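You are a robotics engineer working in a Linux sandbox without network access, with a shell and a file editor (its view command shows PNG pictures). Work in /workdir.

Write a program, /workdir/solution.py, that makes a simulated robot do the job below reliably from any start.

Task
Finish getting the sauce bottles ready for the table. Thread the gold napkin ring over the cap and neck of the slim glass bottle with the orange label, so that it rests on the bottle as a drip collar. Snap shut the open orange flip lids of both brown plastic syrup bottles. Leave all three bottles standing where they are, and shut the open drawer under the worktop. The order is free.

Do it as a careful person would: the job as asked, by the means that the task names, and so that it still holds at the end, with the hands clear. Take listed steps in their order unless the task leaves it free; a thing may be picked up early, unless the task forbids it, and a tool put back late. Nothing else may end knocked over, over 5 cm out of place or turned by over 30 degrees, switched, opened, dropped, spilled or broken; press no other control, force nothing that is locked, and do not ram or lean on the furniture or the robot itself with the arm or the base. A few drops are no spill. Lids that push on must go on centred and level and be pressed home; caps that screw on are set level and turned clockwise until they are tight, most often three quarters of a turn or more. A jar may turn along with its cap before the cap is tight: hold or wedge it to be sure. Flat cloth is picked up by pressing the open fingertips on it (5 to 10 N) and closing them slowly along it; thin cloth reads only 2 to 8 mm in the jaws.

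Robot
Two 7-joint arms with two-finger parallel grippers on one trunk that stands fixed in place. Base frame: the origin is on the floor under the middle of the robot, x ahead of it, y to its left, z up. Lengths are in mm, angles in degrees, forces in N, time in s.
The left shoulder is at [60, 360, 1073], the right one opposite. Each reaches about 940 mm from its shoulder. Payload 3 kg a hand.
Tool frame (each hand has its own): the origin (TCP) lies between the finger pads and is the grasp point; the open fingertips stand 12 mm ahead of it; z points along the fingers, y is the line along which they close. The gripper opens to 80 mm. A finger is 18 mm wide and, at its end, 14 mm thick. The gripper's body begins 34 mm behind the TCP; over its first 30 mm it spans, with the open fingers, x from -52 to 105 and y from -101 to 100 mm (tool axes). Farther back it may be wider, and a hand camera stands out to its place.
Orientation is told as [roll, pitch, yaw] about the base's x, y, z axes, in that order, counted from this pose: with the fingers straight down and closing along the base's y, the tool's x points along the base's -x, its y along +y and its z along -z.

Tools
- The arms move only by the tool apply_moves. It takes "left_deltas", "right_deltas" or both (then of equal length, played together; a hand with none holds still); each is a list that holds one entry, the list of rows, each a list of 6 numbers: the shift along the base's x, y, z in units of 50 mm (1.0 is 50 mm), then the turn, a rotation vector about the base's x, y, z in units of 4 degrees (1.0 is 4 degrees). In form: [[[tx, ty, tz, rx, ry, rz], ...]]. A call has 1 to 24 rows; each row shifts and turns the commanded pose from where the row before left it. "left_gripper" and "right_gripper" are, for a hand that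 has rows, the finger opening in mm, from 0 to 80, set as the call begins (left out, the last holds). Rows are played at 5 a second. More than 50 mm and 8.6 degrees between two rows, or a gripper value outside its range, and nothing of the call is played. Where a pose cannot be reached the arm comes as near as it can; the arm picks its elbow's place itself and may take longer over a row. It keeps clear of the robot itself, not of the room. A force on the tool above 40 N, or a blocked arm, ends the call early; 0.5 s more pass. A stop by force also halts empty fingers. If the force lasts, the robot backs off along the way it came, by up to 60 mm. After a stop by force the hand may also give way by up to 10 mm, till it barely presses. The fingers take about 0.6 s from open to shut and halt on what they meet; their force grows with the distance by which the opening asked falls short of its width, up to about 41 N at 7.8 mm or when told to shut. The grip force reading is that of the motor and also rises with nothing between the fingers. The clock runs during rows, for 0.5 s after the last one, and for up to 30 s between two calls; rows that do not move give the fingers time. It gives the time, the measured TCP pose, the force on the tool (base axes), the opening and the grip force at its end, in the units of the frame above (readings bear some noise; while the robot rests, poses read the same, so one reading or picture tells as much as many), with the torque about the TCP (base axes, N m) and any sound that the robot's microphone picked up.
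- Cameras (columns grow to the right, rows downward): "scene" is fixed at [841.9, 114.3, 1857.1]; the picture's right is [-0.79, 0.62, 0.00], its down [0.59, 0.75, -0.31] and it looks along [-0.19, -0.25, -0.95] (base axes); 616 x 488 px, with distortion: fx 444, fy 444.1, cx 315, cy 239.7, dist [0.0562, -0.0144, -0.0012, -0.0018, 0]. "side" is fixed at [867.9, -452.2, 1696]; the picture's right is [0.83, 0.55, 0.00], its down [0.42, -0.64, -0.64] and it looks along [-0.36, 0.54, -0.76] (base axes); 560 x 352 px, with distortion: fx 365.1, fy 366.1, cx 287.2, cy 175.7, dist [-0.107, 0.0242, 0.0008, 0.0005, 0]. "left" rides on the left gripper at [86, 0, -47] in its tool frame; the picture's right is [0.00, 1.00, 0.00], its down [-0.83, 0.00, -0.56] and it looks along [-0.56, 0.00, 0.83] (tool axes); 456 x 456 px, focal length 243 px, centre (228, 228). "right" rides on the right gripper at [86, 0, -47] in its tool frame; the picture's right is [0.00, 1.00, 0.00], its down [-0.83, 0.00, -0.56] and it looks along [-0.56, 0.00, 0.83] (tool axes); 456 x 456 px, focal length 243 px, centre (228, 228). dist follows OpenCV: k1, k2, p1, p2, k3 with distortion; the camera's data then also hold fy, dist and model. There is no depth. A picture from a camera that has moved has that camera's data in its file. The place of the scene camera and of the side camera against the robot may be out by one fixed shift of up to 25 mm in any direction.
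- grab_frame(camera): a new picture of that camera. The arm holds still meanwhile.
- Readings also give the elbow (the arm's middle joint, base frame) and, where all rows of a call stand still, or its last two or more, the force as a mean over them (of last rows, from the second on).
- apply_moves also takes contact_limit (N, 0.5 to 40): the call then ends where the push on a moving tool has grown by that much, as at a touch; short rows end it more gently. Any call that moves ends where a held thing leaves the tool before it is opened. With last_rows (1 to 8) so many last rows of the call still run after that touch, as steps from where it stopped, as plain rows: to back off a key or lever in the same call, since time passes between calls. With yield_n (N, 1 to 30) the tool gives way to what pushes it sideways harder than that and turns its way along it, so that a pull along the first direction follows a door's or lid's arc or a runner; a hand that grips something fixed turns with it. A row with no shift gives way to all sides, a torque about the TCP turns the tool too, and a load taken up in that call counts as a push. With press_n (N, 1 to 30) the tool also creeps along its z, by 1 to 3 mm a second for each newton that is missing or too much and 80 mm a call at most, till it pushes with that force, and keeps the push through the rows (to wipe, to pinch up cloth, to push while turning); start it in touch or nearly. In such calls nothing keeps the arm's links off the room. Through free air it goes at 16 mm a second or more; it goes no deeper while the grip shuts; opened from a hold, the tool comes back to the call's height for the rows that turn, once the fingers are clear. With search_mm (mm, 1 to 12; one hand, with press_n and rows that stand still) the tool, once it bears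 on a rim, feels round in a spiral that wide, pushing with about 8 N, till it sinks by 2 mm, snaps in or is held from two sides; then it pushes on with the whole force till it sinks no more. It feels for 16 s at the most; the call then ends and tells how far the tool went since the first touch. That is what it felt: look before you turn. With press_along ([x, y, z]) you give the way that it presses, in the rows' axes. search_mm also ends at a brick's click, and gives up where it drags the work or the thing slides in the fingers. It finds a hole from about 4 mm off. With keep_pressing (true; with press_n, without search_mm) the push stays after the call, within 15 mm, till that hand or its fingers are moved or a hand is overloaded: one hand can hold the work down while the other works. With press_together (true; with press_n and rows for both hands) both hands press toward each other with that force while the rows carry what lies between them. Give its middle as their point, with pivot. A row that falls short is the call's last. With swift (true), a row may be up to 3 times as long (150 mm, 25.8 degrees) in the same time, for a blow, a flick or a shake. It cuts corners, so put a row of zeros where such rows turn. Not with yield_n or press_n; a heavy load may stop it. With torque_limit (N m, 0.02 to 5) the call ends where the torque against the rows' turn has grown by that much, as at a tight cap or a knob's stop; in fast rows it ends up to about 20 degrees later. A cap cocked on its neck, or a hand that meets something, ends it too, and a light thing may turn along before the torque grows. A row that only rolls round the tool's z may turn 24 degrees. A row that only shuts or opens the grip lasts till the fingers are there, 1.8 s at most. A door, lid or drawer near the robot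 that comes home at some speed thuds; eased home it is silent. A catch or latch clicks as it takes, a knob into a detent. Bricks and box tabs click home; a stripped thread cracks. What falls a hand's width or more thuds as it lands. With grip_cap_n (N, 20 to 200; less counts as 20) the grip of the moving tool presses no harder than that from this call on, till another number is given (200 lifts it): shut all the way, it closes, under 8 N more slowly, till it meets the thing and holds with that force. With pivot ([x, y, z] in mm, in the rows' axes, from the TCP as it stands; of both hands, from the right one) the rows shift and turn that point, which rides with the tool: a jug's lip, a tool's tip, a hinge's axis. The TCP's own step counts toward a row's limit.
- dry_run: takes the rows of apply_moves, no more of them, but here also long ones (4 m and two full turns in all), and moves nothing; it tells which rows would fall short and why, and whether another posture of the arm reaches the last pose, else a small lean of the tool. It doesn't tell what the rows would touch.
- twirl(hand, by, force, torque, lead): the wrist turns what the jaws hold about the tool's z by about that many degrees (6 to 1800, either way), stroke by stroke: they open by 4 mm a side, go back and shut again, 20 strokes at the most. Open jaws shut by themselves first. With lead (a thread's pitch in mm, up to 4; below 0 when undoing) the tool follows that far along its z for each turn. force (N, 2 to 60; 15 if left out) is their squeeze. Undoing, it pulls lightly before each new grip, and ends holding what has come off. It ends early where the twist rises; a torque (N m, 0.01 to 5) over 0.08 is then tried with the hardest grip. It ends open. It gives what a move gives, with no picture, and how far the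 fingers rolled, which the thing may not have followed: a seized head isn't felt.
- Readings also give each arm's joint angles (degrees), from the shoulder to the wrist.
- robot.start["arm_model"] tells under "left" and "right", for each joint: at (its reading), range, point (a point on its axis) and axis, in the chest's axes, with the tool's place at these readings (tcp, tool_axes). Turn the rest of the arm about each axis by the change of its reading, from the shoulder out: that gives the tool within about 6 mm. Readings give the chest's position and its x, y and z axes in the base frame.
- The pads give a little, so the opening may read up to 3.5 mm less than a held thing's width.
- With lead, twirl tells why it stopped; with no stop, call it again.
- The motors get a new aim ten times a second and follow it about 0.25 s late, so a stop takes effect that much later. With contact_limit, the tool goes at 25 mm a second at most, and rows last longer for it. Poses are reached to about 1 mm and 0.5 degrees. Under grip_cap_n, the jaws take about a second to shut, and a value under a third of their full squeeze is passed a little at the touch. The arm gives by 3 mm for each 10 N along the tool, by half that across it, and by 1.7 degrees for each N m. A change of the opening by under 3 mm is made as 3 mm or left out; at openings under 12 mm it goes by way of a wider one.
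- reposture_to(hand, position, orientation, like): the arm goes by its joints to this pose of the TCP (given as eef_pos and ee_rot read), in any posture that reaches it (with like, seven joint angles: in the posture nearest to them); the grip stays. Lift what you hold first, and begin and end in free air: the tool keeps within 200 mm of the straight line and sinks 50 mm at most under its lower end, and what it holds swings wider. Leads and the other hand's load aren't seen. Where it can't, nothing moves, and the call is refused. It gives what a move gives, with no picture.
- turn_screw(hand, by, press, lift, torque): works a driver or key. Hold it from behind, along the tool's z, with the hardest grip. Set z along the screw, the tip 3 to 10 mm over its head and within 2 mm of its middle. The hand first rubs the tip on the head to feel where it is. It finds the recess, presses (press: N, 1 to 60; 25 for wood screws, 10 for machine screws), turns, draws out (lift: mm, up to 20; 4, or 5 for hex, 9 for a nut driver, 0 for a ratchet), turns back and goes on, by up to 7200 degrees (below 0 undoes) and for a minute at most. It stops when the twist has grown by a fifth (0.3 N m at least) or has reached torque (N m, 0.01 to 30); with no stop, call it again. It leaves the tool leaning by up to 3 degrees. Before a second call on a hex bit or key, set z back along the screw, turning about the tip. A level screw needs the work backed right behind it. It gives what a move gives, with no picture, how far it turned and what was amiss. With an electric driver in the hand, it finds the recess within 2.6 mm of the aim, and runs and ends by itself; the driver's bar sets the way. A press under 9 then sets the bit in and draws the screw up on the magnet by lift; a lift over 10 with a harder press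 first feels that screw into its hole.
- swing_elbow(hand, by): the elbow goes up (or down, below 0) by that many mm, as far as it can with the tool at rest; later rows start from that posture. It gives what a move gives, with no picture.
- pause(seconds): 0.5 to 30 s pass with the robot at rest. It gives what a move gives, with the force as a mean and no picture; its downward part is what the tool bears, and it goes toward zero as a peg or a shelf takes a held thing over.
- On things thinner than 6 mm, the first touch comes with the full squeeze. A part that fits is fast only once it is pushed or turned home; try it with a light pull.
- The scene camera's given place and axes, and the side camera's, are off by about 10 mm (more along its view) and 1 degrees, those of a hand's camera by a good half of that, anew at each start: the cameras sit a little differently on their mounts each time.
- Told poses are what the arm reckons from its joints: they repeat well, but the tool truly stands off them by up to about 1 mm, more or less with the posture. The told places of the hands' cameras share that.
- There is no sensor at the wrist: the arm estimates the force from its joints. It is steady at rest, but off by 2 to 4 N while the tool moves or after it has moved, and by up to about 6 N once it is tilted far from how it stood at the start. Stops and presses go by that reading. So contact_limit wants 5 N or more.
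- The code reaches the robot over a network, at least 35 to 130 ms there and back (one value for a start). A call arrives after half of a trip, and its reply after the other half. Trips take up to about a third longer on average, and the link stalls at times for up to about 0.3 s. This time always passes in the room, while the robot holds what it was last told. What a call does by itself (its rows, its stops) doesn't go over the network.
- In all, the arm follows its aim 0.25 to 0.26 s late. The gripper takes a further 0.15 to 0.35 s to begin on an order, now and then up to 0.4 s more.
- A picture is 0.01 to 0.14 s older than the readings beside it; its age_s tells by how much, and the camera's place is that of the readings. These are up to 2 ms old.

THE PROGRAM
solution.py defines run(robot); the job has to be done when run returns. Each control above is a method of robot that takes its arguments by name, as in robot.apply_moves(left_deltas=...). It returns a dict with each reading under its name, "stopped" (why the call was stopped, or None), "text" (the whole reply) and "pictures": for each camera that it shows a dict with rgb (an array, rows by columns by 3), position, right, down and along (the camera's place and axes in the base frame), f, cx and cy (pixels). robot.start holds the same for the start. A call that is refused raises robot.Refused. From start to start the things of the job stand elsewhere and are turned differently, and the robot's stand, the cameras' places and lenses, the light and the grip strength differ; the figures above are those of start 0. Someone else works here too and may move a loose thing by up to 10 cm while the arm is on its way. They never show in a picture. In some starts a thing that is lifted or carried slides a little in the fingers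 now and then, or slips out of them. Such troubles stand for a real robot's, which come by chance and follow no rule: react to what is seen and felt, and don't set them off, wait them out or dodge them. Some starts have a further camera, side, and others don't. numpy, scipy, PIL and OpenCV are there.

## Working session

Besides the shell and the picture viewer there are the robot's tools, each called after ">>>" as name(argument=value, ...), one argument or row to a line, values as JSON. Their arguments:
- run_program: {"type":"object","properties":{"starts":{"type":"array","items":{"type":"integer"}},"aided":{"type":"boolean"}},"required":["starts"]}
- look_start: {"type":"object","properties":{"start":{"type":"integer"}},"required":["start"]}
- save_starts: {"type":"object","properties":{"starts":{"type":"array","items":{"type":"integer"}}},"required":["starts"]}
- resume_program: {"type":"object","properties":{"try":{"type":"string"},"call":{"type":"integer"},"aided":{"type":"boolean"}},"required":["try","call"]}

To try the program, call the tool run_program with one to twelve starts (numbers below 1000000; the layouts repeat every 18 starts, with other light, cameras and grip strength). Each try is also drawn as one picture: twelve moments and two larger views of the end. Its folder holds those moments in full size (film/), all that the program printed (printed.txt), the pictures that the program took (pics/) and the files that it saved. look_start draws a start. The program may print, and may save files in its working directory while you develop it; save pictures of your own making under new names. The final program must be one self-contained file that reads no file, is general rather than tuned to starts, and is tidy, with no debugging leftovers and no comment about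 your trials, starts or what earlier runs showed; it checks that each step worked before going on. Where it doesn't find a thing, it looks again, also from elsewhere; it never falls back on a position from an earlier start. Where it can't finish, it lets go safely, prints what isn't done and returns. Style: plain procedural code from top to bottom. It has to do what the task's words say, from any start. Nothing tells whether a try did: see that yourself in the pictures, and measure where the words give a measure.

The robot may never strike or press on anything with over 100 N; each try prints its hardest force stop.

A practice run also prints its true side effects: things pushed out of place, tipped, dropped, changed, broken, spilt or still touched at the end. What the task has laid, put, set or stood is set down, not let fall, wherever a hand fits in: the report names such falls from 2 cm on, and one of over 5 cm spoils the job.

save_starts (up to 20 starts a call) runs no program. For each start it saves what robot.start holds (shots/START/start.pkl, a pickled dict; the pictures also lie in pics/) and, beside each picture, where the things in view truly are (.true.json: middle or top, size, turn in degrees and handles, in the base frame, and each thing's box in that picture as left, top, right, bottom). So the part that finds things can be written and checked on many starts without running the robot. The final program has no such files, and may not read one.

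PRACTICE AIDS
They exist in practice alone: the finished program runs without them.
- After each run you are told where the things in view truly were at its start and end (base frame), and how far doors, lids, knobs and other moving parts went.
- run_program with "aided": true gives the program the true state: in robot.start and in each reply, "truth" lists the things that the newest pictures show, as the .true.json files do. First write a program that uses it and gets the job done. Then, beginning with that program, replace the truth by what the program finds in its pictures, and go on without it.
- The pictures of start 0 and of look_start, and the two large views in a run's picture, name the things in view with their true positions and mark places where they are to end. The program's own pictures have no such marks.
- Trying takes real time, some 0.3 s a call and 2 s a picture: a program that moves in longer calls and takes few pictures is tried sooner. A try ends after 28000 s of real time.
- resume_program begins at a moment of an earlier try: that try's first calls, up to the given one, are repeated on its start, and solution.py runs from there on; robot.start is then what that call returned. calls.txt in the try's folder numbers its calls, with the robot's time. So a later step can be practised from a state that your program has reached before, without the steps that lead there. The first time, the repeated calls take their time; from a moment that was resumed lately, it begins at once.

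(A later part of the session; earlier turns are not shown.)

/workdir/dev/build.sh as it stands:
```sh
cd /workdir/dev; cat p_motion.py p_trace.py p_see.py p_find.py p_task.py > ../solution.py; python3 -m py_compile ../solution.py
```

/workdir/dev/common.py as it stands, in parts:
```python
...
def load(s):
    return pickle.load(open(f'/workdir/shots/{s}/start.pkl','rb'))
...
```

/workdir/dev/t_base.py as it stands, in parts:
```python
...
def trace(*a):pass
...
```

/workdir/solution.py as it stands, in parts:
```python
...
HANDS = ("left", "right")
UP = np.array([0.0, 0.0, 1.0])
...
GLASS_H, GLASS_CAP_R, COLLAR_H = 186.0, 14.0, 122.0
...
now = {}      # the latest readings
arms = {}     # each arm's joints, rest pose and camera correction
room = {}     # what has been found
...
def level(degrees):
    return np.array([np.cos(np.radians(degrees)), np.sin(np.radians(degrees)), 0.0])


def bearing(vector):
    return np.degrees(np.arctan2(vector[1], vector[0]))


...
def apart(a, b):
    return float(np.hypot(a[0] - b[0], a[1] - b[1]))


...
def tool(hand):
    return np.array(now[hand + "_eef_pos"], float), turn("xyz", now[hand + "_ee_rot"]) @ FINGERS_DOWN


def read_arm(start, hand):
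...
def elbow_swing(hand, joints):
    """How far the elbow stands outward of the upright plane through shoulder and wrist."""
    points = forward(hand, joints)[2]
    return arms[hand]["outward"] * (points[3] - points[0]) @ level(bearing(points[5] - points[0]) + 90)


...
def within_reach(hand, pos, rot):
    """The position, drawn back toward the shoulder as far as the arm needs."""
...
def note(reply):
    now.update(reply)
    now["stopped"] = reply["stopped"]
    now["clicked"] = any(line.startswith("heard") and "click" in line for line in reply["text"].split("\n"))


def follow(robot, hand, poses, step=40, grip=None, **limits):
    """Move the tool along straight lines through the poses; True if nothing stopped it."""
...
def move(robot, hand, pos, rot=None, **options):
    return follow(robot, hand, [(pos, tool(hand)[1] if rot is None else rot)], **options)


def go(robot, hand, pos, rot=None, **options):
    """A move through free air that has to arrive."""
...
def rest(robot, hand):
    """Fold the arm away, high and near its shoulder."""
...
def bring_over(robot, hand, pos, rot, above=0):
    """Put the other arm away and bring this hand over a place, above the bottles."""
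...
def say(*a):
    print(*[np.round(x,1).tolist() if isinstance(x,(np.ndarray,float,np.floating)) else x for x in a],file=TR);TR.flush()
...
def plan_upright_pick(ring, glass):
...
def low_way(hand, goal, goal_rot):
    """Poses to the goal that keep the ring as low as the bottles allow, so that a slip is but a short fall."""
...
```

```bash
cd /workdir/runs; awk '/^pick plan/{p=1} p' 022_start5006/trace.txt | grep -v "^  *pic\|ERR\|sight" | cut -c1-260 | tail -32; echo; grep -A1 "^pressed\|^travel" 022_start7771/trace.txt | cut -c1-220; grep -i "stopped" 022_start7771/trace.txt | cut -c1-250
```

```text
pick plan left 52.1 40 97.3 [-88.5, -9.6, 55.8, 150.1, -111.7, 6.3, -48.5] th 10.2 40 1 11.1
   l 150.3 [457.7, 569.8, 1167.8] err 0.9 q [-36, -37, 10, 152, -22, 30, -138] sw -41 F [-0.2, 4.6, 0.5] w 0.0   ['stops so far: 1, the hardest at 40 N']
   l 151.6 [457.4, 569.0, 1173.5] err 0.4 q [-35, -38, 9, 152, -22, 31, -138] sw -41 F [-0.8, 4.0, 0.0] w 62.3 {'left_gripper': 62}  ['stops so far: 1, the hardest at 40 N']
   l 153.7 [456.4, 568.8, 1042.8] err 0.8 q [-52, -28, 23, 162, -36, 8, -122] sw -63 F [-1.9, 1.3, -1.7] w 62.3 {'left_gripper': 62}  ['stops so far: 1, the hardest at 40 N']
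   l 155.3 [456.2, 569.5, 973.7] err 0.4 q [-89, -26, 57, 162, -49, -8, -105] sw -121 F [-1.4, 1.7, -2.8] w 62.3 {'left_gripper': 62}  ['stops so far: 1, the hardest at 40 N']
   l 157.9 [456.5, 568.9, 933.3] err 0.4 q [-109, -32, 80, 163, -40, -18, -106] sw -168 F [-1.2, 3.5, -1.8] w 62.3 {'contact_limit': 8}  ['stops so far: 1, the hardest at 40 N']
grip 44.5 30.7
way [953, 953, 953, 953, 953, 953, 953, 953, 953, 953, 1058, 1058, 1148, 1148]
   l 164.8 [596.9, 551.1, 1124.0] err 23.1 q [-163, -7, 136, 104, -158, -33, -26] sw -22 F [1.9, 4.2, -2.5] w 41.2   ['left hand out of reach, approached as far as the arm can: row 21 (row 21: joint 1, 6 at its end (1 is at the s', 'stops so far: 1, the hardes
   held 83 [-21.6, 0.8, 18.7] 41.2
   l 165.8 [595.7, 550.0, 1131.5] err 30.2 q [-162, -6, 135, 103, -160, -33, -24] sw -20 F [1.8, 2.4, -2.9] w 41.2   ['left hand out of reach, approached as far as the arm can: row 1 (row 1: joint 1, 6 at its end (1 is at the sho', 'stops so far: 1, the hardes
   l 166.8 [603.8, 549.9, 1132.8] err 69.6 q [-163, -8, 135, 102, -157, -33, -27] sw -23 F [-0.4, 3.3, -2.9] w 41.2   ['left hand out of reach, approached as far as the arm can: row 2 (row 2: joint 1, 6 at its end (1 is at the sho', 'stops so far: 1, the harde
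   held 80 [-19.9, 0.1, 17.8] 41.2
   l 168.4 [614.2, 550.0, 1129.7] err 52.5 q [-164, -9, 136, 101, -154, -33, -29] sw -28 F [0.7, 3.6, -3.2] w 41.2   ['left hand out of reach, approached as far as the arm can: row 4 (row 4: joint 1, 6 at its end (1 is at the sho', 'stops so far: 1, the hardes
   l 171.8 [642.4, 554.2, 1089.0] err 36.9 q [-165, -18, 132, 101, -135, -33, -46] sw -52 F [2.2, 0.9, -2.5] w 41.2 {'contact_limit': 7}  ['left hand out of reach, approached as far as the arm can: row 14 (row 14: joint 1, 6 at its end (1 is at the s', 'stops 
   l 174.0 [641.9, 553.1, 1097.6] err 29.8 q [-163, -18, 130, 100, -136, -33, -44] sw -53 F [1.9, 0.4, -2.7] w 62.2   ['left hand out of reach, approached as far as the arm can: row 2 (row 2: joint 1, 6 at its end (1 is at the sho', 'heard: thud, thud, thud', 
   l 174.8 [640.9, 551.9, 1107.8] err 59.6 q [-164, -16, 132, 99, -141, -33, -40] sw -47 F [0.8, 0.6, -3.1] w 62.2   ['left hand out of reach, approached as far as the arm can: row 1 (row 1: joint 1, 6 at its end (1 is at the sho', 'heard: thud, thud', 'stops 
   l 175.6 [635.5, 550.6, 1116.5] err 55.7 q [-162, -14, 131, 100, -143, -33, -39] sw -44 F [2.3, 2.0, -1.5] w 62.2   ['left hand out of reach, approached as far as the arm can: row 1 (row 1: joint 1, 6 at its end (1 is at the sho', 'stops so far: 1, the harde
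   l 176.4 [630.2, 549.5, 1123.7] err 47.0 q [-164, -12, 134, 100, -147, -33, -36] sw -36 F [1.9, 2.2, -1.2] w 62.2   ['left hand out of reach, approached as far as the arm can: row 1 (row 1: joint 1, 6 at its end (1 is at the sho', 'stops so far: 1, the harde
   l 177.2 [629.0, 548.4, 1131.8] err 105.6 q [-162, -12, 133, 100, -148, -33, -34] sw -35 F [0.2, -0.7, -2.2] w 62.2   ['left hand out of reach, approached as far as the arm can: row 1 (row 1: joint 1, 6 at its end (1 is at the sho', 'stops so far: 1, the har
   l 182.3 [376.6, 404.9, 1403.5] err 0.5 q [-8, -31, 0, 98, 0, 112, 0] sw -1 F [0.1, 1.1, 0.2] w 62.2 swing  ['stops so far: 1, the hardest at 40 N']

travel 133.8
   r 85.1 [570.4, 203.5, 814.7] err 1.9 q [48, 50, -3, 98, -19, -4, 22] sw -9 F [0.5, 1.7, -0.1] w 0.0   
--
pressed 18 True [-3.4, 0.0, 21.5] [442.8, 715.5, 1099.9] None
   l 120.4 [444.0, 715.6, 1138.3] err 0.3 q [-40, -21, -4, 147, -12, 15, -167] sw 8 F [0.2, -1.8, 0.0] w 0.0   
--
pressed 15 True [-3.8, 1.1, 16.6] [715.8, 453.1, 1100.2] None
   l 144.6 [715.7, 453.7, 1138.5] err 0.5 q [-40, 4, 32, 118, -35, 25, -133] sw 10 F [-2.3, -1.2, -1.5] w 0.0   
   r 83.4 [606.9, 237.2, 816.0] err 278.0 q [45, 57, 1, 83, -18, 4, 18] sw 3 F [-0.9, 0.5, 0.8] w 0.0 {'contact_limit': 15} stopped in row 24 (right hand): the force on the tool changed by as mu ['heard: click']
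   l 176.8 [664.8, 547.2, 1066.6] err 6.6 q [-24, 4, 7, 131, -2, 5, -179] sw 2 F [-2.7, 0.1, 2.3] w 41.2 {'contact_limit': 7} stopped in row 23 (left hand): the force on the tool changed by as muc 
```

```bash
cd /workdir/runs; python3 - <<'E'
import glob,re
for d in sorted(glob.glob('01[6-9]_*')+glob.glob('02*')):
    try: L=[l for l in open(d+'/trace.txt')]
    except: continue
    q=lambda l:re.search(r'q (\[.*?\]) sw (-?\d+)',l).groups()
    for i,l in enumerate(L):
        if l.startswith('grip'):
            pl=[x for x in L[:i] if x.startswith('pick plan')]
            if not pl: continue
            p=pl[-1].split();pj=re.search(r'\[.*?\]',pl[-1]).group()
            a=[x for x in L[:i] if re.match(r'   [lr] ',x)][-1];b=[x for x in L[i:] if re.match(r'   [lr] ',x)][0]
            print(d[:3]+'/'+d[9:],p[3],p[4],'th',p[-4],[round(x) for x in eval(pj)],'|',*q(a),'|',*q(b),'SLIP' if 'left the tool' in b else '')
E
python3 -c "
import pickle;s=pickle.load(open('/workdir/shots/2/start.pkl','rb'));print(s['arm_model']['left']['range'])"; grep -h -B3 -A1 "^pressed" 022_start5006/trace.txt | grep -v "pic\|ERR" | cut -c1-230
```

```text
016/0 -8.9 45 th -27.2 [9, 29, 0, 121, 0, -16, -180] | [9, 29, 0, 122, -1, -16, -180] -1 | [28, 5, -1, 121, -1, 9, -179] 0 
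016/11 71.7 45 th 59.8 [-85, -8, 40, 152, -114, 16, -42] | [-128, -50, 82, 161, -54, -26, -79] -242 | [-47, -29, 19, 149, -37, 23, -117] -56 
016/16 35.8 45 th 18.4 [36, 46, 0, 90, 0, -1, -180] | [31, 46, 3, 89, -22, 0, -161] 8 | [18, 32, 6, 82, -15, 22, -166] 10 
017/1 26.8 45 th 35.7 [27, 44, 0, 93, 0, -2, -180] | [23, 44, 2, 93, -16, -2, -166] 5 | [11, 44, 24, 66, -14, 25, -185] 34 
017/13 11.6 40 th 17.2 [-12, 6, 0, 157, 0, -23, -180] | [-16, 6, 4, 157, 0, -23, -181] 2 | [-17, -3, 2, 150, -4, -7, -177] 0 SLIP
017/13 34.9 45 th 17.2 [-34, 9, 16, 134, -118, 15, -51] | [-80, 16, 62, 137, -116, 24, -60] 71 | [-16, -11, -2, 139, -3, 7, -178] 2 
017/2 64.2 45 th 14.1 [-49, -7, 23, 153, -100, 24, -48] | [-104, -39, 84, 164, -22, -12, -103] -204 | [-120, -34, 94, 155, -30, -29, -119] -176 SLIP
017/2 65.6 45 th 14.1 [-51, -8, 23, 154, -100, 24, -48] | [-109, -44, 80, 158, -64, -13, -66] -218 | [18, -13, -39, 141, -21, -1, -170] 43 
017/3 37.6 55 th 25.1 [6, 41, 28, 112, 5, -24, -205] | [14, 40, 15, 111, -10, -23, -186] 40 | [10, 46, 16, 67, -12, 11, -180] 25 
017/5 65.9 36 th 36.2 [-25, 12, -5, 131, -71, 20, -80] | [-50, 13, 21, 130, -76, 25, -77] 21 | [-15, -51, 10, 163, -19, 34, -137] -63 
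017/8 25.0 36 th 10.1 [25, 30, 0, 113, 0, 2, -180] | [18, 30, 5, 112, -18, 2, -166] 11 | [16, 37, 4, 69, -13, 36, -164] 5 
018/1 26.7 45 th 39.7 [27, 44, 0, 93, 0, -2, -180] | [26, 44, 0, 94, -4, -2, -176] 0 | [11, 44, 24, 67, -5, 23, -195] 35 
018/13 11.8 40 th 17.2 [-12, 8, 0, 155, 0, -23, -180] | [80, -33, -101, 141, -118, 20, -90] 158 | [61, -27, -81, 139, -79, 18, -122] 136 SLIP
018/13 17.0 45 th 17.2 [-27, 16, 13, 123, -134, 6, -47] | [45, 33, -63, 139, -40, -29, -121] -142 | [52, -28, -69, 133, -68, 22, -132] 135 
018/6 -25.3 45 th -27.7 [-17, 42, 28, 103, -2, -3, -205] | [-19, 43, 29, 102, -21, -2, -189] 72 | [-28, 3, 55, 124, -10, 9, -172] 13 
018/7 -29.5 36 th -17.1 [36, 38, -3, 97, -6, 9, -170] | [28, 38, 5, 97, -22, 10, -159] 10 | [9, 36, 11, 70, -10, 35, -175] 16 
019/2 89.4 -10 th None [-31, 11, 2, 125, 11, 50, -128] | [-29, 11, -1, 125, 12, 50, -128] -1 | [-52, 8, 16, 129, -135, -6, -53] 11 
019/2 27.8 40 th 10.1 [-28, 16, 0, 141, 0, -17, -180] | [81, -35, -115, 128, -109, 19, -98] 145 | [53, -34, -75, 132, -63, 28, -141] 163 SLIP
022/5006 52.1 40 th 10.2 [-88, -10, 56, 150, -112, 6, -48] | [-109, -32, 80, 163, -40, -18, -106] -168 | [-163, -7, 136, 104, -158, -33, -26] -22 
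022/7771 11.7 40 th 17.3 [-12, 7, 0, 157, 0, -24, -180] | [-4, 6, -8, 158, -3, -24, -177] -5 | [-25, -11, 8, 137, 4, 14, -182] -8 
[[-164.0, 164.0], [-99.0, 99.0], [-164.0, 164.0], [6.0, 174.0], [-164.0, 164.0], [-33.0, 179.0], [-209.0, 119.0]]
   l 102.1 [736.8, 441.5, 1114.6] err 0.8 q [-20, 8, 14, 113, -42, 27, -122] sw 9 F [0.6, 1.8, -0.9] w 0.0 {'contact_limit': 9}  ['stops so far: 1, the hardest at 40 N']
   l 107.1 [683.4, 489.9, 1110.6] err 0.8 q [-24, 1, 12, 124, -37, 20, -130] sw 1 F [2.7, 1.8, -2.1] w 0.0 {'contact_limit': 12}  ['stops so far: 1, the hardest at 40 N']
pressed 18 True [-2.3, 1.9, 10.9] [683.2, 489.9, 1100.5] None
   l 115.7 [683.5, 489.7, 1142.7] err 0.4 q [-24, -1, 12, 123, -31, 24, -135] sw -2 F [-0.1, 1.8, -1.2] w 0.0   ['stops so far: 1, the hardest at 40 N']
--
   l 127.2 [460.6, 701.2, 1114.9] err 0.7 q [-40, -18, -3, 146, -29, 14, -145] sw 5 F [0.1, 1.9, -1.3] w 0.0 {'contact_limit': 9}  ['stops so far: 1, the hardest at 40 N']
   l 132.2 [409.0, 752.1, 1110.7] err 0.8 q [-36, -19, -15, 148, -24, 11, -158] sw 28 F [-0.9, 2.7, -3.1] w 0.0 {'contact_limit': 12}  ['stops so far: 1, the hardest at 40 N']
pressed 12 True [-1.1, 3.9, 2.4] [408.6, 752.3, 1100.6] None
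   l 138.8 [408.8, 752.2, 1142.8] err 0.9 q [-36, -22, -14, 146, -21, 16, -161] sw 31 F [-0.5, 3.3, -1.3] w 0.0   ['stops so far: 1, the hardest at 40 N']
```

```bash
cd /workdir/runs; grep -m1 -B2 -A2 "stops so far\|hardest" 022_start5006/trace.txt | cut -c1-420; cd ../dev; cat > p_arm.py <<'E'


def long_rows(hand, poses):
    pos, rot = tool(hand); rows = []
    for p, r in poses:
        rows.append(np.r_[(p - pos) / 50, np.degrees(Rotation.from_matrix(r @ rot.T).as_rotvec()) / 4].tolist()); pos, rot = p, r
    return rows


def corners(way):
    z = [p[2] for p, r in way]
    return [w for i, w in enumerate(way) if i in (0, len(way) - 1) or abs(z[i] - z[i - 1]) > 1 or abs(z[i] - z[i + 1]) > 1]


def run(robot):
    note(robot.start)
    arms.update({hand: read_arm(robot.start, hand) for hand in HANDS})
    T = {t["name"]: t for t in robot.start["truth"]}
    inward = bearing(-np.array(T["top end drawer"]["axis"])); left = level(inward + 90)
    B = [dict(pos=np.array(t["pivot"]) + 19 * left - UP, hinge=bearing(-left), lid=110) for n, t in T.items() if "flip lid" in n]
    glass = dict(pos=np.r_[T["tangy sauce bottle"]["centre"][:2], 1096.])
    room.update(bottles=B + [glass], levels=[910], inward=inward, top=910)
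    r0 = np.array(T["napkin ring"]["centre"], float)
    rng = np.random.default_rng(1)
    Q = lambda h: ([round(x) for x in now[h + "_joint angles"]], round(elbow_swing(h, np.array(now[h + "_joint angles"]))))
    for i in range(COUNT):
        while True:
            p = r0 + (rng.uniform(30, 100) * level(rng.uniform(0, 360)) if i else 0)
            if all(apart(p, b["pos"]) > 62 for b in room["bottles"]) and p @ level(inward) > 665: break
        plan = plan_upright_pick(dict(pos=p), glass)
        if plan is None:
            say("CASE", i, p, "none"); continue
        hand, rot, th = plan["hand"], plan["rot"], plan["threading"]
        try:
            bring_over(robot, hand, p + plan["grasp"], rot)
            for h in (240, 110, 40):
                go(robot, hand, within_reach(hand, p + plan["grasp"] + h * UP, rot), rot, step=25, grip=62)
            move(robot, hand, p + plan["grasp"], rot, step=5)
            e0 = np.linalg.norm(tool(hand)[0] - p - plan["grasp"]); q0 = Q(hand)
            held = -rot.T @ plan["grasp"]; rot = th["rot"]
            stand = glass["pos"] - 45 * level(th["heading"]) + 36 * UP - rot @ held
            over = glass["pos"] + 36 * UP - rot @ held; seat = over + (COLLAR_H - GLASS_H - 36 + th["short"]) * UP
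            way = corners(low_way(hand, stand, rot))
            reply = robot.dry_run(**{hand + "_deltas": [long_rows(hand, way + [(over, rot), (seat, rot)])]})
            follow(robot, hand, way, step=20); e1 = np.linalg.norm(tool(hand)[0] - stand); q1 = Q(hand); e2 = e3 = -1; q2 = None
            if e1 < 4:
                move(robot, hand, over, rot, step=10); e2 = np.linalg.norm(tool(hand)[0] - over)
                if e2 < 4:
                    move(robot, hand, seat, rot, step=5); e3 = np.linalg.norm(tool(hand)[0] - seat); q2 = Q(hand)
                    move(robot, hand, over, rot, step=15)
            say("CASE", i, p[:2].round(), hand[0], round(plan["heading"]), plan["tilt"], round(th["heading"]), "E", np.array([e0, e1, e2, e3]).round(), q0, q1, q2, "DRY", reply["text"][:300].replace("\n", " / "))
        except (Trouble, robot.Refused) as t:
            say("CASE", i, p, "TROUBLE", t)
        try:
            pos = tool(hand)[0]
            if pos[2] < 1150: move(robot, hand, pos - 60 * level(bearing(pos - arms[hand]["shoulder"])) + 80 * UP)
            rest(robot, hand)
        except (Trouble, robot.Refused) as t:
            say("CASE rest", t)
COUNT = 14
E
sh build.sh; cat p_arm.py >> ../solution.py
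```

```text
   r 69.7 [456.1, 161.5, 860.9] err 1.2 q [70, 33, -22, 123, -30, -12, 41] sw -56 F [-1.4, -1.5, 0.3] w 0.0   
   r 72.3 [456.9, 160.2, 810.9] err 0.7 q [72, 42, -24, 121, -27, -18, 41] sw -73 F [-1.7, -0.2, 1.6] w 0.0 {'contact_limit': 12}  
   r 80.2 [571.5, 276.2, 810.9] err 278.8 q [47, 59, 2, 79, -30, 8, 32] sw 5 F [-3.8, 0.0, 0.9] w 10.0 {'contact_limit': 15} stopped in row 20 (right hand): the force on the tool passed its limit ['heard: click', 'stops so far: 1, the hardest at 40 N']
travel 133.1
   r 81.3 [536.0, 240.9, 810.6] err 0.3 q [52, 51, -5, 94, -32, -1, 38] sw -14 F [-1.4, -0.3, 0.9] w 0.0   ['stops so far: 1, the hardest at 40 N']
```

>>> run_program(
  starts=[2,11,13],
  aided=true,
)

```text
start 2: the program ran to its end; ended at 505 s after 199 calls; force stops 0; side effects: none; picture: runs/023_start2/film.png
truly, at the start (base frame, mm): napkin ring middle [459.0, 572.0, 924.0], turned 62.0 degrees; tangy sauce bottle middle [660.0, 556.0, 1001.0], turned -12.0 degrees; top end drawer middle [644.0, 351.0, 796.0], slid to 140.0 (shut 0.0, open 420.0); maple flavour bottle flip lid middle [434.0, 726.0, 1094.0], turned to 110.0 degrees (shut 0.0, open 150.0); second maple flavour bottle flip lid middle [710.0, 464.0, 1094.0], turned to 110.0 degrees (shut 0.0, open 150.0); lid middle [660.0, 556.0, 1087.0], turned -12.0 degrees; maple flavour bottle middle [414.0, 746.0, 993.0], turned -135.0 degrees
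truly, at the end (base frame, mm): napkin ring middle [612.0, 505.0, 924.0], turned -9.0 degrees; tangy sauce bottle middle [660.0, 556.0, 1001.0], turned -12.0 degrees; top end drawer middle [644.0, 351.0, 796.0], slid to 140.0 (shut 0.0, open 420.0); maple flavour bottle flip lid middle [434.0, 726.0, 1094.0], turned to 110.0 degrees (shut 0.0, open 150.0); second maple flavour bottle flip lid middle [714.0, 460.0, 1089.0], turned to 132.5 degrees (shut 0.0, open 150.0); lid middle [660.0, 556.0, 1087.0], turned -12.0 degrees
truly, parts that move: top end drawer slides from 0 (shut) to 420 (open) mm: 140 at the start, 140 to 140 on the way, 140 at the end; maple flavour bottle flip lid turns from 0 (shut) to 150 (open) degrees: 110 at the start, 110 to 110 on the way, 110 at the end; second maple flavour bottle flip lid turns from 0 (shut) to 150 (open) degrees: 110 at the start, 110 to 132.5 on the way, 132.5 at the end; third end drawer slides from 0 (shut) to 420 (open) mm: 0 at the start, 0 to 0 on the way, 0 at the end; blender speed dial turns from 0 (shut) to 120 (open) degrees: 0 at the start, 0 to 0 on the way, 0 at the end; right pan cupboard door turns from 0 (shut) to 100 (open) degrees: 0 at the start, 0 to 0 on the way, 0 at the end

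start 11: the program ran to its end; ended at 473 s after 195 calls; force stops 9, the hardest at 51 N; side effects: napkin ring tipped; hot sauce bottle tipped; hot sauce bottle was pushed out of place; napkin ring is still touched; picture: runs/023_start11/film.png
truly, at the start (base frame, mm): napkin ring middle [384.0, 670.0, 924.0], turned -134.0 degrees; tangy sauce bottle middle [511.0, 639.0, 1001.0], turned 31.0 degrees; top end drawer middle [680.0, 315.0, 796.0], slid to 140.0 (shut 0.0, open 420.0); maple flavour bottle flip lid middle [469.0, 690.0, 1094.0], turned to 110.0 degrees (shut 0.0, open 150.0); second maple flavour bottle flip lid middle [745.0, 429.0, 1094.0], turned to 110.0 degrees (shut 0.0, open 150.0); lid middle [511.0, 639.0, 1087.0], turned 31.0 degrees; maple flavour bottle middle [449.0, 711.0, 993.0], turned -135.0 degrees; maple flavour bottle middle [725.0, 449.0, 993.0], turned -135.0 degrees
truly, at the end (base frame, mm): napkin ring middle [368.0, 499.0, 1386.0], turned -14.0 degrees; tangy sauce bottle middle [576.0, 688.0, 933.0], turned -61.0 degrees; top end drawer middle [680.0, 315.0, 796.0], slid to 140.0 (shut 0.0, open 420.0); maple flavour bottle flip lid middle [484.0, 694.0, 1094.0], turned to 110.0 degrees (shut 0.0, open 150.0); second maple flavour bottle flip lid middle [745.0, 429.0, 1094.0], turned to 110.0 degrees (shut 0.0, open 150.0)
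truly, parts that move: top end drawer slides from 0 (shut) to 420 (open) mm: 140 at the start, 140 to 140 on the way, 140 at the end; maple flavour bottle flip lid turns from 0 (shut) to 150 (open) degrees: 110 at the start, 110 to 110 on the way, 110 at the end; second maple flavour bottle flip lid turns from 0 (shut) to 150 (open) degrees: 110 at the start, 110 to 110 on the way, 110 at the end; right pan cupboard door turns from 0 (shut) to 100 (open) degrees: 0 at the start, 0 to 0 on the way, 0 at the end

start 13: the program ran to its end; ended at 379 s after 170 calls; force stops 1, the hardest at 43 N; side effects: napkin ring tipped; napkin ring is still touched; picture: runs/023_start13/film.png
truly, at the start (base frame, mm): napkin ring middle [559.0, 464.0, 924.0], turned 122.0 degrees; tangy sauce bottle middle [660.0, 547.0, 1001.0], turned 130.0 degrees; top end drawer middle [680.0, 315.0, 796.0], slid to 140.0 (shut 0.0, open 420.0); maple flavour bottle flip lid middle [469.0, 690.0, 1094.0], turned to 110.0 degrees (shut 0.0, open 150.0); second maple flavour bottle flip lid middle [745.0, 429.0, 1094.0], turned to 110.0 degrees (shut 0.0, open 150.0); lid middle [660.0, 547.0, 1087.0], turned 130.0 degrees; maple flavour bottle middle [449.0, 711.0, 993.0], turned -135.0 degrees
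truly, at the end (base frame, mm): napkin ring middle [393.0, 382.0, 1387.0], turned -67.0 degrees; tangy sauce bottle middle [660.0, 547.0, 1001.0], turned 130.0 degrees; top end drawer middle [680.0, 315.0, 796.0], slid to 140.0 (shut 0.0, open 420.0); maple flavour bottle flip lid middle [469.0, 690.0, 1094.0], turned to 110.0 degrees (shut 0.0, open 150.0); second maple flavour bottle flip lid middle [745.0, 429.0, 1094.0], turned to 110.0 degrees (shut 0.0, open 150.0); lid middle [660.0, 547.0, 1087.0], turned 130.0 degrees
truly, parts that move: top end drawer slides from 0 (shut) to 420 (open) mm: 140 at the start, 140 to 140 on the way, 140 at the end; maple flavour bottle flip lid turns from 0 (shut) to 150 (open) degrees: 110 at the start, 110 to 110 on the way, 110 at the end; second maple flavour bottle flip lid turns from 0 (shut) to 150 (open) degrees: 110 at the start, 110 to 110 on the way, 110 at the end; blender speed dial turns from 0 (shut) to 120 (open) degrees: 0 at the start, 0 to 0 on the way, 0 at the end; third end drawer slides from 0 (shut) to 420 (open) mm: 0 at the start, 0 to 0 on the way, 0 at the end
```

```bash
cd /workdir/runs; for d in 023_*; do echo == $d; head -5 $d/printed.txt; grep "^CASE" $d/trace.txt | sed 's/, /,/g; s/\.0//g' | cut -c5-330; done
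```

```text
== 023_start11
 0 [384,670] l 72 45 80 E [1,1,1,1] ([-125,-42,84,165,-33,-22,-100],-214) ([-67,-29,44,141,-28,38,-104],-116) ([-89,-17,61,142,-50,27,-84],-81) DRY every row is in reach
 1 [338,694] l 78 45 80 E [21,2,0,1] ([-125,-40,76,168,-36,-23,-100],-205) ([-68,-29,44,141,-27,38,-104],-117) ([-87,-16,59,142,-51,28,-84],-76) DRY every row is in reach
 2 [310,717] l 83 45 80 E [1,1,0,2] ([-134,-43,82,166,-36,-23,-98],-220) ([-68,-30,44,141,-26,38,-105],-120) ([-90,-19,62,142,-47,26,-87],-89) DRY every row is in reach
 3 [304,650] l 106 45 80 E [1,1,1,1] ([-100,-38,67,169,-34,15,-75],-183) ([-70,-31,46,141,-25,38,-105],-127) ([-92,-20,64,142,-45,26,-88],-96) DRY every row is in reach
 4 [397,618] l 77 45 80 E [1,0,1,1] ([-107,-42,77,166,-41,-8,-83],-211) ([-69,-30,46,141,-25,38,-106],-125) ([-92,-20,64,142,-44,25,-88],-97) DRY every row is in reach
 5 [335,685] l 82 45 80 E [13,1,1,1] ([-121,-42,76,169,-33,-19,-96],-211) ([-71,-32,48,141,-23,37,-108],-134) ([-95,-22,67,143,-41,24,-90],-108) DRY every row is in reach
 6 [352,693] l 77 40 76 E [12,12,-1,-1] ([-124,-33,73,164,-48,-17,-95],-170) ([-60,-26,36,141,-26,40,-110],-89) None DRY every row is in reach
 7 [381,714] l 36 40 76 E [12,1,1,1] ([40,-12,-96,162,-14,-22,-190],68) ([-47,-24,25,140,-34,42,-105],-59) ([-56,-10,28,141,-53,30,-89],-26) DRY every row is in reach
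 8 [368,751] l 40 40 76 E [11,1,1,1] ([48,-13,-106,159,-11,-21,-191],71) ([-40,-23,18,140,-37,43,-103],-42) ([-46,-9,18,141,-56,32,-86],-16) DRY every row is in reach
 9 [369,574] l 91 45 80 E [12,1,1,1] ([-82,-40,65,170,-30,14,-77],-190) ([-68,-30,45,141,-26,38,-105],-121) ([-92,-19,64,142,-46,26,-86],-92) DRY every row is in reach
 10 [373,737] l 42 40 76 E [10,1,1,1] ([52,-10,-108,161,-10,-24,-187],55) ([-40,-23,18,140,-38,44,-102],-42) ([-45,-9,17,141,-56,32,-87],-15) DRY every row is in reach
 11 [396,597] l 75 45 80 E [11,1,1,1] ([-99,-42,73,169,-35,-9,-87],-211) ([-71,-32,48,141,-24,37,-107],-132) ([-94,-22,65,143,-42,24,-90],-105) DRY every row is in reach
 12 [447,634] l 43 36 76 E [11,1,1,1] ([-117,-10,77,162,-24,-19,-148],-53) ([-34,-22,13,139,-38,45,-102],-30) ([-39,-9,12,141,-55,33,-88],-10) DRY every row is in reach
 13 [352,664] l 86 45 80 E [11,257,-1,-1] ([-113,-42,73,166,-42,-8,-82],-207) ([-114,-42,74,167,-42,-9,-81],-209) None DRY every row is in reach
== 023_start13
 0 [559,464] l 12 40 17 E [1,1,1,1] ([-16,6,4,158,1,-24,-181],2) ([0,-12,-18,137,-10,14,-173],21) ([1,5,-17,134,9,1,-187],-8) DRY every row is in reach
 1 [622,444] l 8 40 17 E [1,1,1,1] ([-2,12,-8,147,-7,-19,-173],-9) ([-6,-12,-12,137,-8,14,-174],13) ([-5,5,-11,134,8,1,-186],-5) DRY every row is in reach
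 2 [597,451] l 10 40 17 E [1,1,1,1] ([-7,10,-3,151,-2,-20,-178],-2) ([-9,-12,-9,137,-6,14,-176],10) ([-8,5,-9,134,6,1,-186],-4) DRY every row is in reach
 3 [513,488] l 16 36 17 E [1,1,0,1] ([-30,0,15,163,1,-19,-181],-1) ([-13,-12,-4,137,-2,16,-178],4) ([-13,5,-4,134,3,2,-182],-2) DRY every row is in reach
 4 [485,511] l 56 45 17 E [1,1,1,1] ([-97,-41,83,162,-36,-12,-91],-210) ([-8,-11,-10,140,-7,6,-175],11) ([-14,6,-2,136,9,-7,-187],-1) DRY every row is in reach
 5 [626,476] l 28 45 17 E [12,12,-1,-1] ([-47,12,32,131,-116,16,-61],32) ([-10,-10,-7,140,0,6,-180],7) None DRY every row is in reach
 6 [572,412] l 6 40 17 E [12,233,-1,-1] ([-9,5,5,157,6,-24,-185],2) ([42,8,-50,156,-12,-23,-168],-33) None DRY left hand would fall short: row 7,8,9,10 (row 7: joint 5,6 at its end (1 is at the shoulder); short by 14 mm and 0 degrees; another posture of the arm reaches the last pose)
 7 [510,479] l 15 36 17 E [13,165,-1,-1] ([-29,-4,15,165,3,-18,-182],-5) ([-13,-1,-7,151,-20,-8,-164],0) None DRY left hand would fall short: row 6,7,8,9,10 (row 6: joint 5,6 at its end (1 is at the shoulder); short by 22 mm and 0 degrees; another posture of the arm reaches the last pose)
 8 [527,487] l 15 36 17 E [13,13,-1,-1] ([-25,-1,12,162,8,-18,-186],-1) ([-50,-12,34,136,22,17,-196],-37) None DRY every row is in reach
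 9 [556,508] l 17 40 17 E [12,12,-1,-1] ([-20,5,5,156,8,-23,-187],3) ([4,-11,-21,137,-9,15,-173],22) None DRY every row is in reach
 10 [543,545] l 21 40 17 E [12,12,-1,-1] ([-30,5,12,156,8,-23,-187],6) ([-2,-11,-16,137,-6,15,-175],16) None DRY left hand would fall short: row 5 (row 5: the arm can't take that pose from this posture; short by 120 mm and 0 degrees; another posture of the arm reaches the last pose)
 11 [622,456] l 10 40 17 E [12,13,-1,-1] ([1,11,-11,147,-3,-19,-176],-12) ([-40,-12,24,137,17,15,-193],-25) None DRY every row is in reach
 12 [548,531] l 19 40 17 E [13,13,-1,-1] ([-24,5,6,156,8,-23,-186],3) ([0,-11,-18,137,-7,15,-175],18) None DRY every row is in reach
 13 [600,456] l 10 40 17 E [13,13,-1,-1] ([-2,9,-8,151,0,-20,-180],-7) ([-9,-11,-8,138,-2,14,-179],8) None DRY every row is in reach
== 023_start2
 0 [459,572] l 64 45 14 E [1,1,1,2] ([-105,-40,84,163,-30,-12,-97],-206) ([16,-12,-37,141,-21,-2,-169],39) ([122,-10,-138,137,11,-15,-197],34) DRY every row is in reach
 1 [522,552] l 23 36 10 E [1,1,1,1] ([-37,3,15,158,3,-18,-183],5) ([-128,30,111,132,-48,26,-157],143) ([-92,20,70,130,-49,8,-153],90) DRY every row is in reach
 2 [497,559] l 25 36 10 E [1,0,1,2] ([-29,0,5,161,1,-18,-181],0) ([-128,31,110,132,-50,26,-155],149) ([-93,21,71,129,-53,9,-150],95) DRY every row is in reach
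 3 [413,596] l 74 45 14 E [0,1,0,1] ([-103,-41,79,167,-29,-8,-93],-210) ([15,-12,-37,141,-22,-1,-168],40) ([124,-10,-141,137,8,-15,-194],32) DRY every row is in reach
 4 [385,619] l 79 45 14 E [1,1,1,2] ([-105,-42,78,168,-30,-8,-92],-211) ([18,-12,-40,141,-23,-1,-168],43) ([125,-10,-142,137,6,-15,-193],32) DRY every row is in reach
 5 [526,584] l 26 40 10 E [1,0,1,1] ([-31,7,6,156,1,-23,-181],4) ([-126,33,109,132,-54,27,-153],159) ([-94,23,72,128,-58,10,-146],103) DRY every row is in reach
 6 [472,520] l 57 45 14 E [0,0,1,1] ([-96,-40,83,165,-25,-12,-100],-209) ([16,-12,-37,141,-18,-1,-171],41) ([126,-10,-142,137,11,-16,-197],32) DRY every row is in reach
 7 [410,587] l 73 45 14 E [1,0,1,1] ([-100,-41,78,168,-26,-7,-95],-208) ([17,-12,-39,141,-22,-2,-168],42) ([122,-10,-138,137,10,-15,-196],35) DRY every row is in reach
 8 [427,595] l 73 45 14 E [1,1,1,1] ([-104,-40,80,165,-31,-7,-92],-206) ([16,-12,-37,141,-21,-1,-169],40) ([124,-10,-140,137,9,-15,-195],33) DRY every row is in reach
 9 [456,616] l 37 36 10 E [1,1,1,1] ([-82,-1,54,163,14,-19,-186],-4) ([-136,23,118,134,-35,21,-165],107) ([-86,14,64,132,-30,4,-167],63) DRY every row is in reach
 10 [443,653] l 69 45 14 E [1,1,1,0] ([-124,-40,88,157,-39,-15,-93],-206) ([16,-12,-37,141,-22,-1,-168],40) ([122,-10,-138,137,10,-15,-196],34) DRY every row is in reach
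 11 [522,564] l 24 40 10 E [1,1,1,1] ([-30,6,6,158,2,-24,-182],3) ([-126,33,109,132,-54,27,-153],157) ([-95,24,72,128,-60,10,-145],108) DRY every row is in reach
 12 [448,639] l 44 36 10 E [1,34,-1,-1] ([-123,-10,85,162,-16,-17,-154],-56) ([-164,-8,134,106,-152,-32,-33],-25) None DRY left hand would fall short: row 5,6,7,8,9 (row 5: joint 1,6 at its end (1 is at the shoulder); short by 43 mm and 0 degrees; another posture of the arm reaches the last pose)
 13 [500,564] l 25 36 10 E [1,1,1,1] ([-38,1,14,161,1,-18,-180],1) ([-127,31,110,132,-50,26,-155],150) ([-94,22,72,129,-54,10,-150],101) DRY every row is in reach
```

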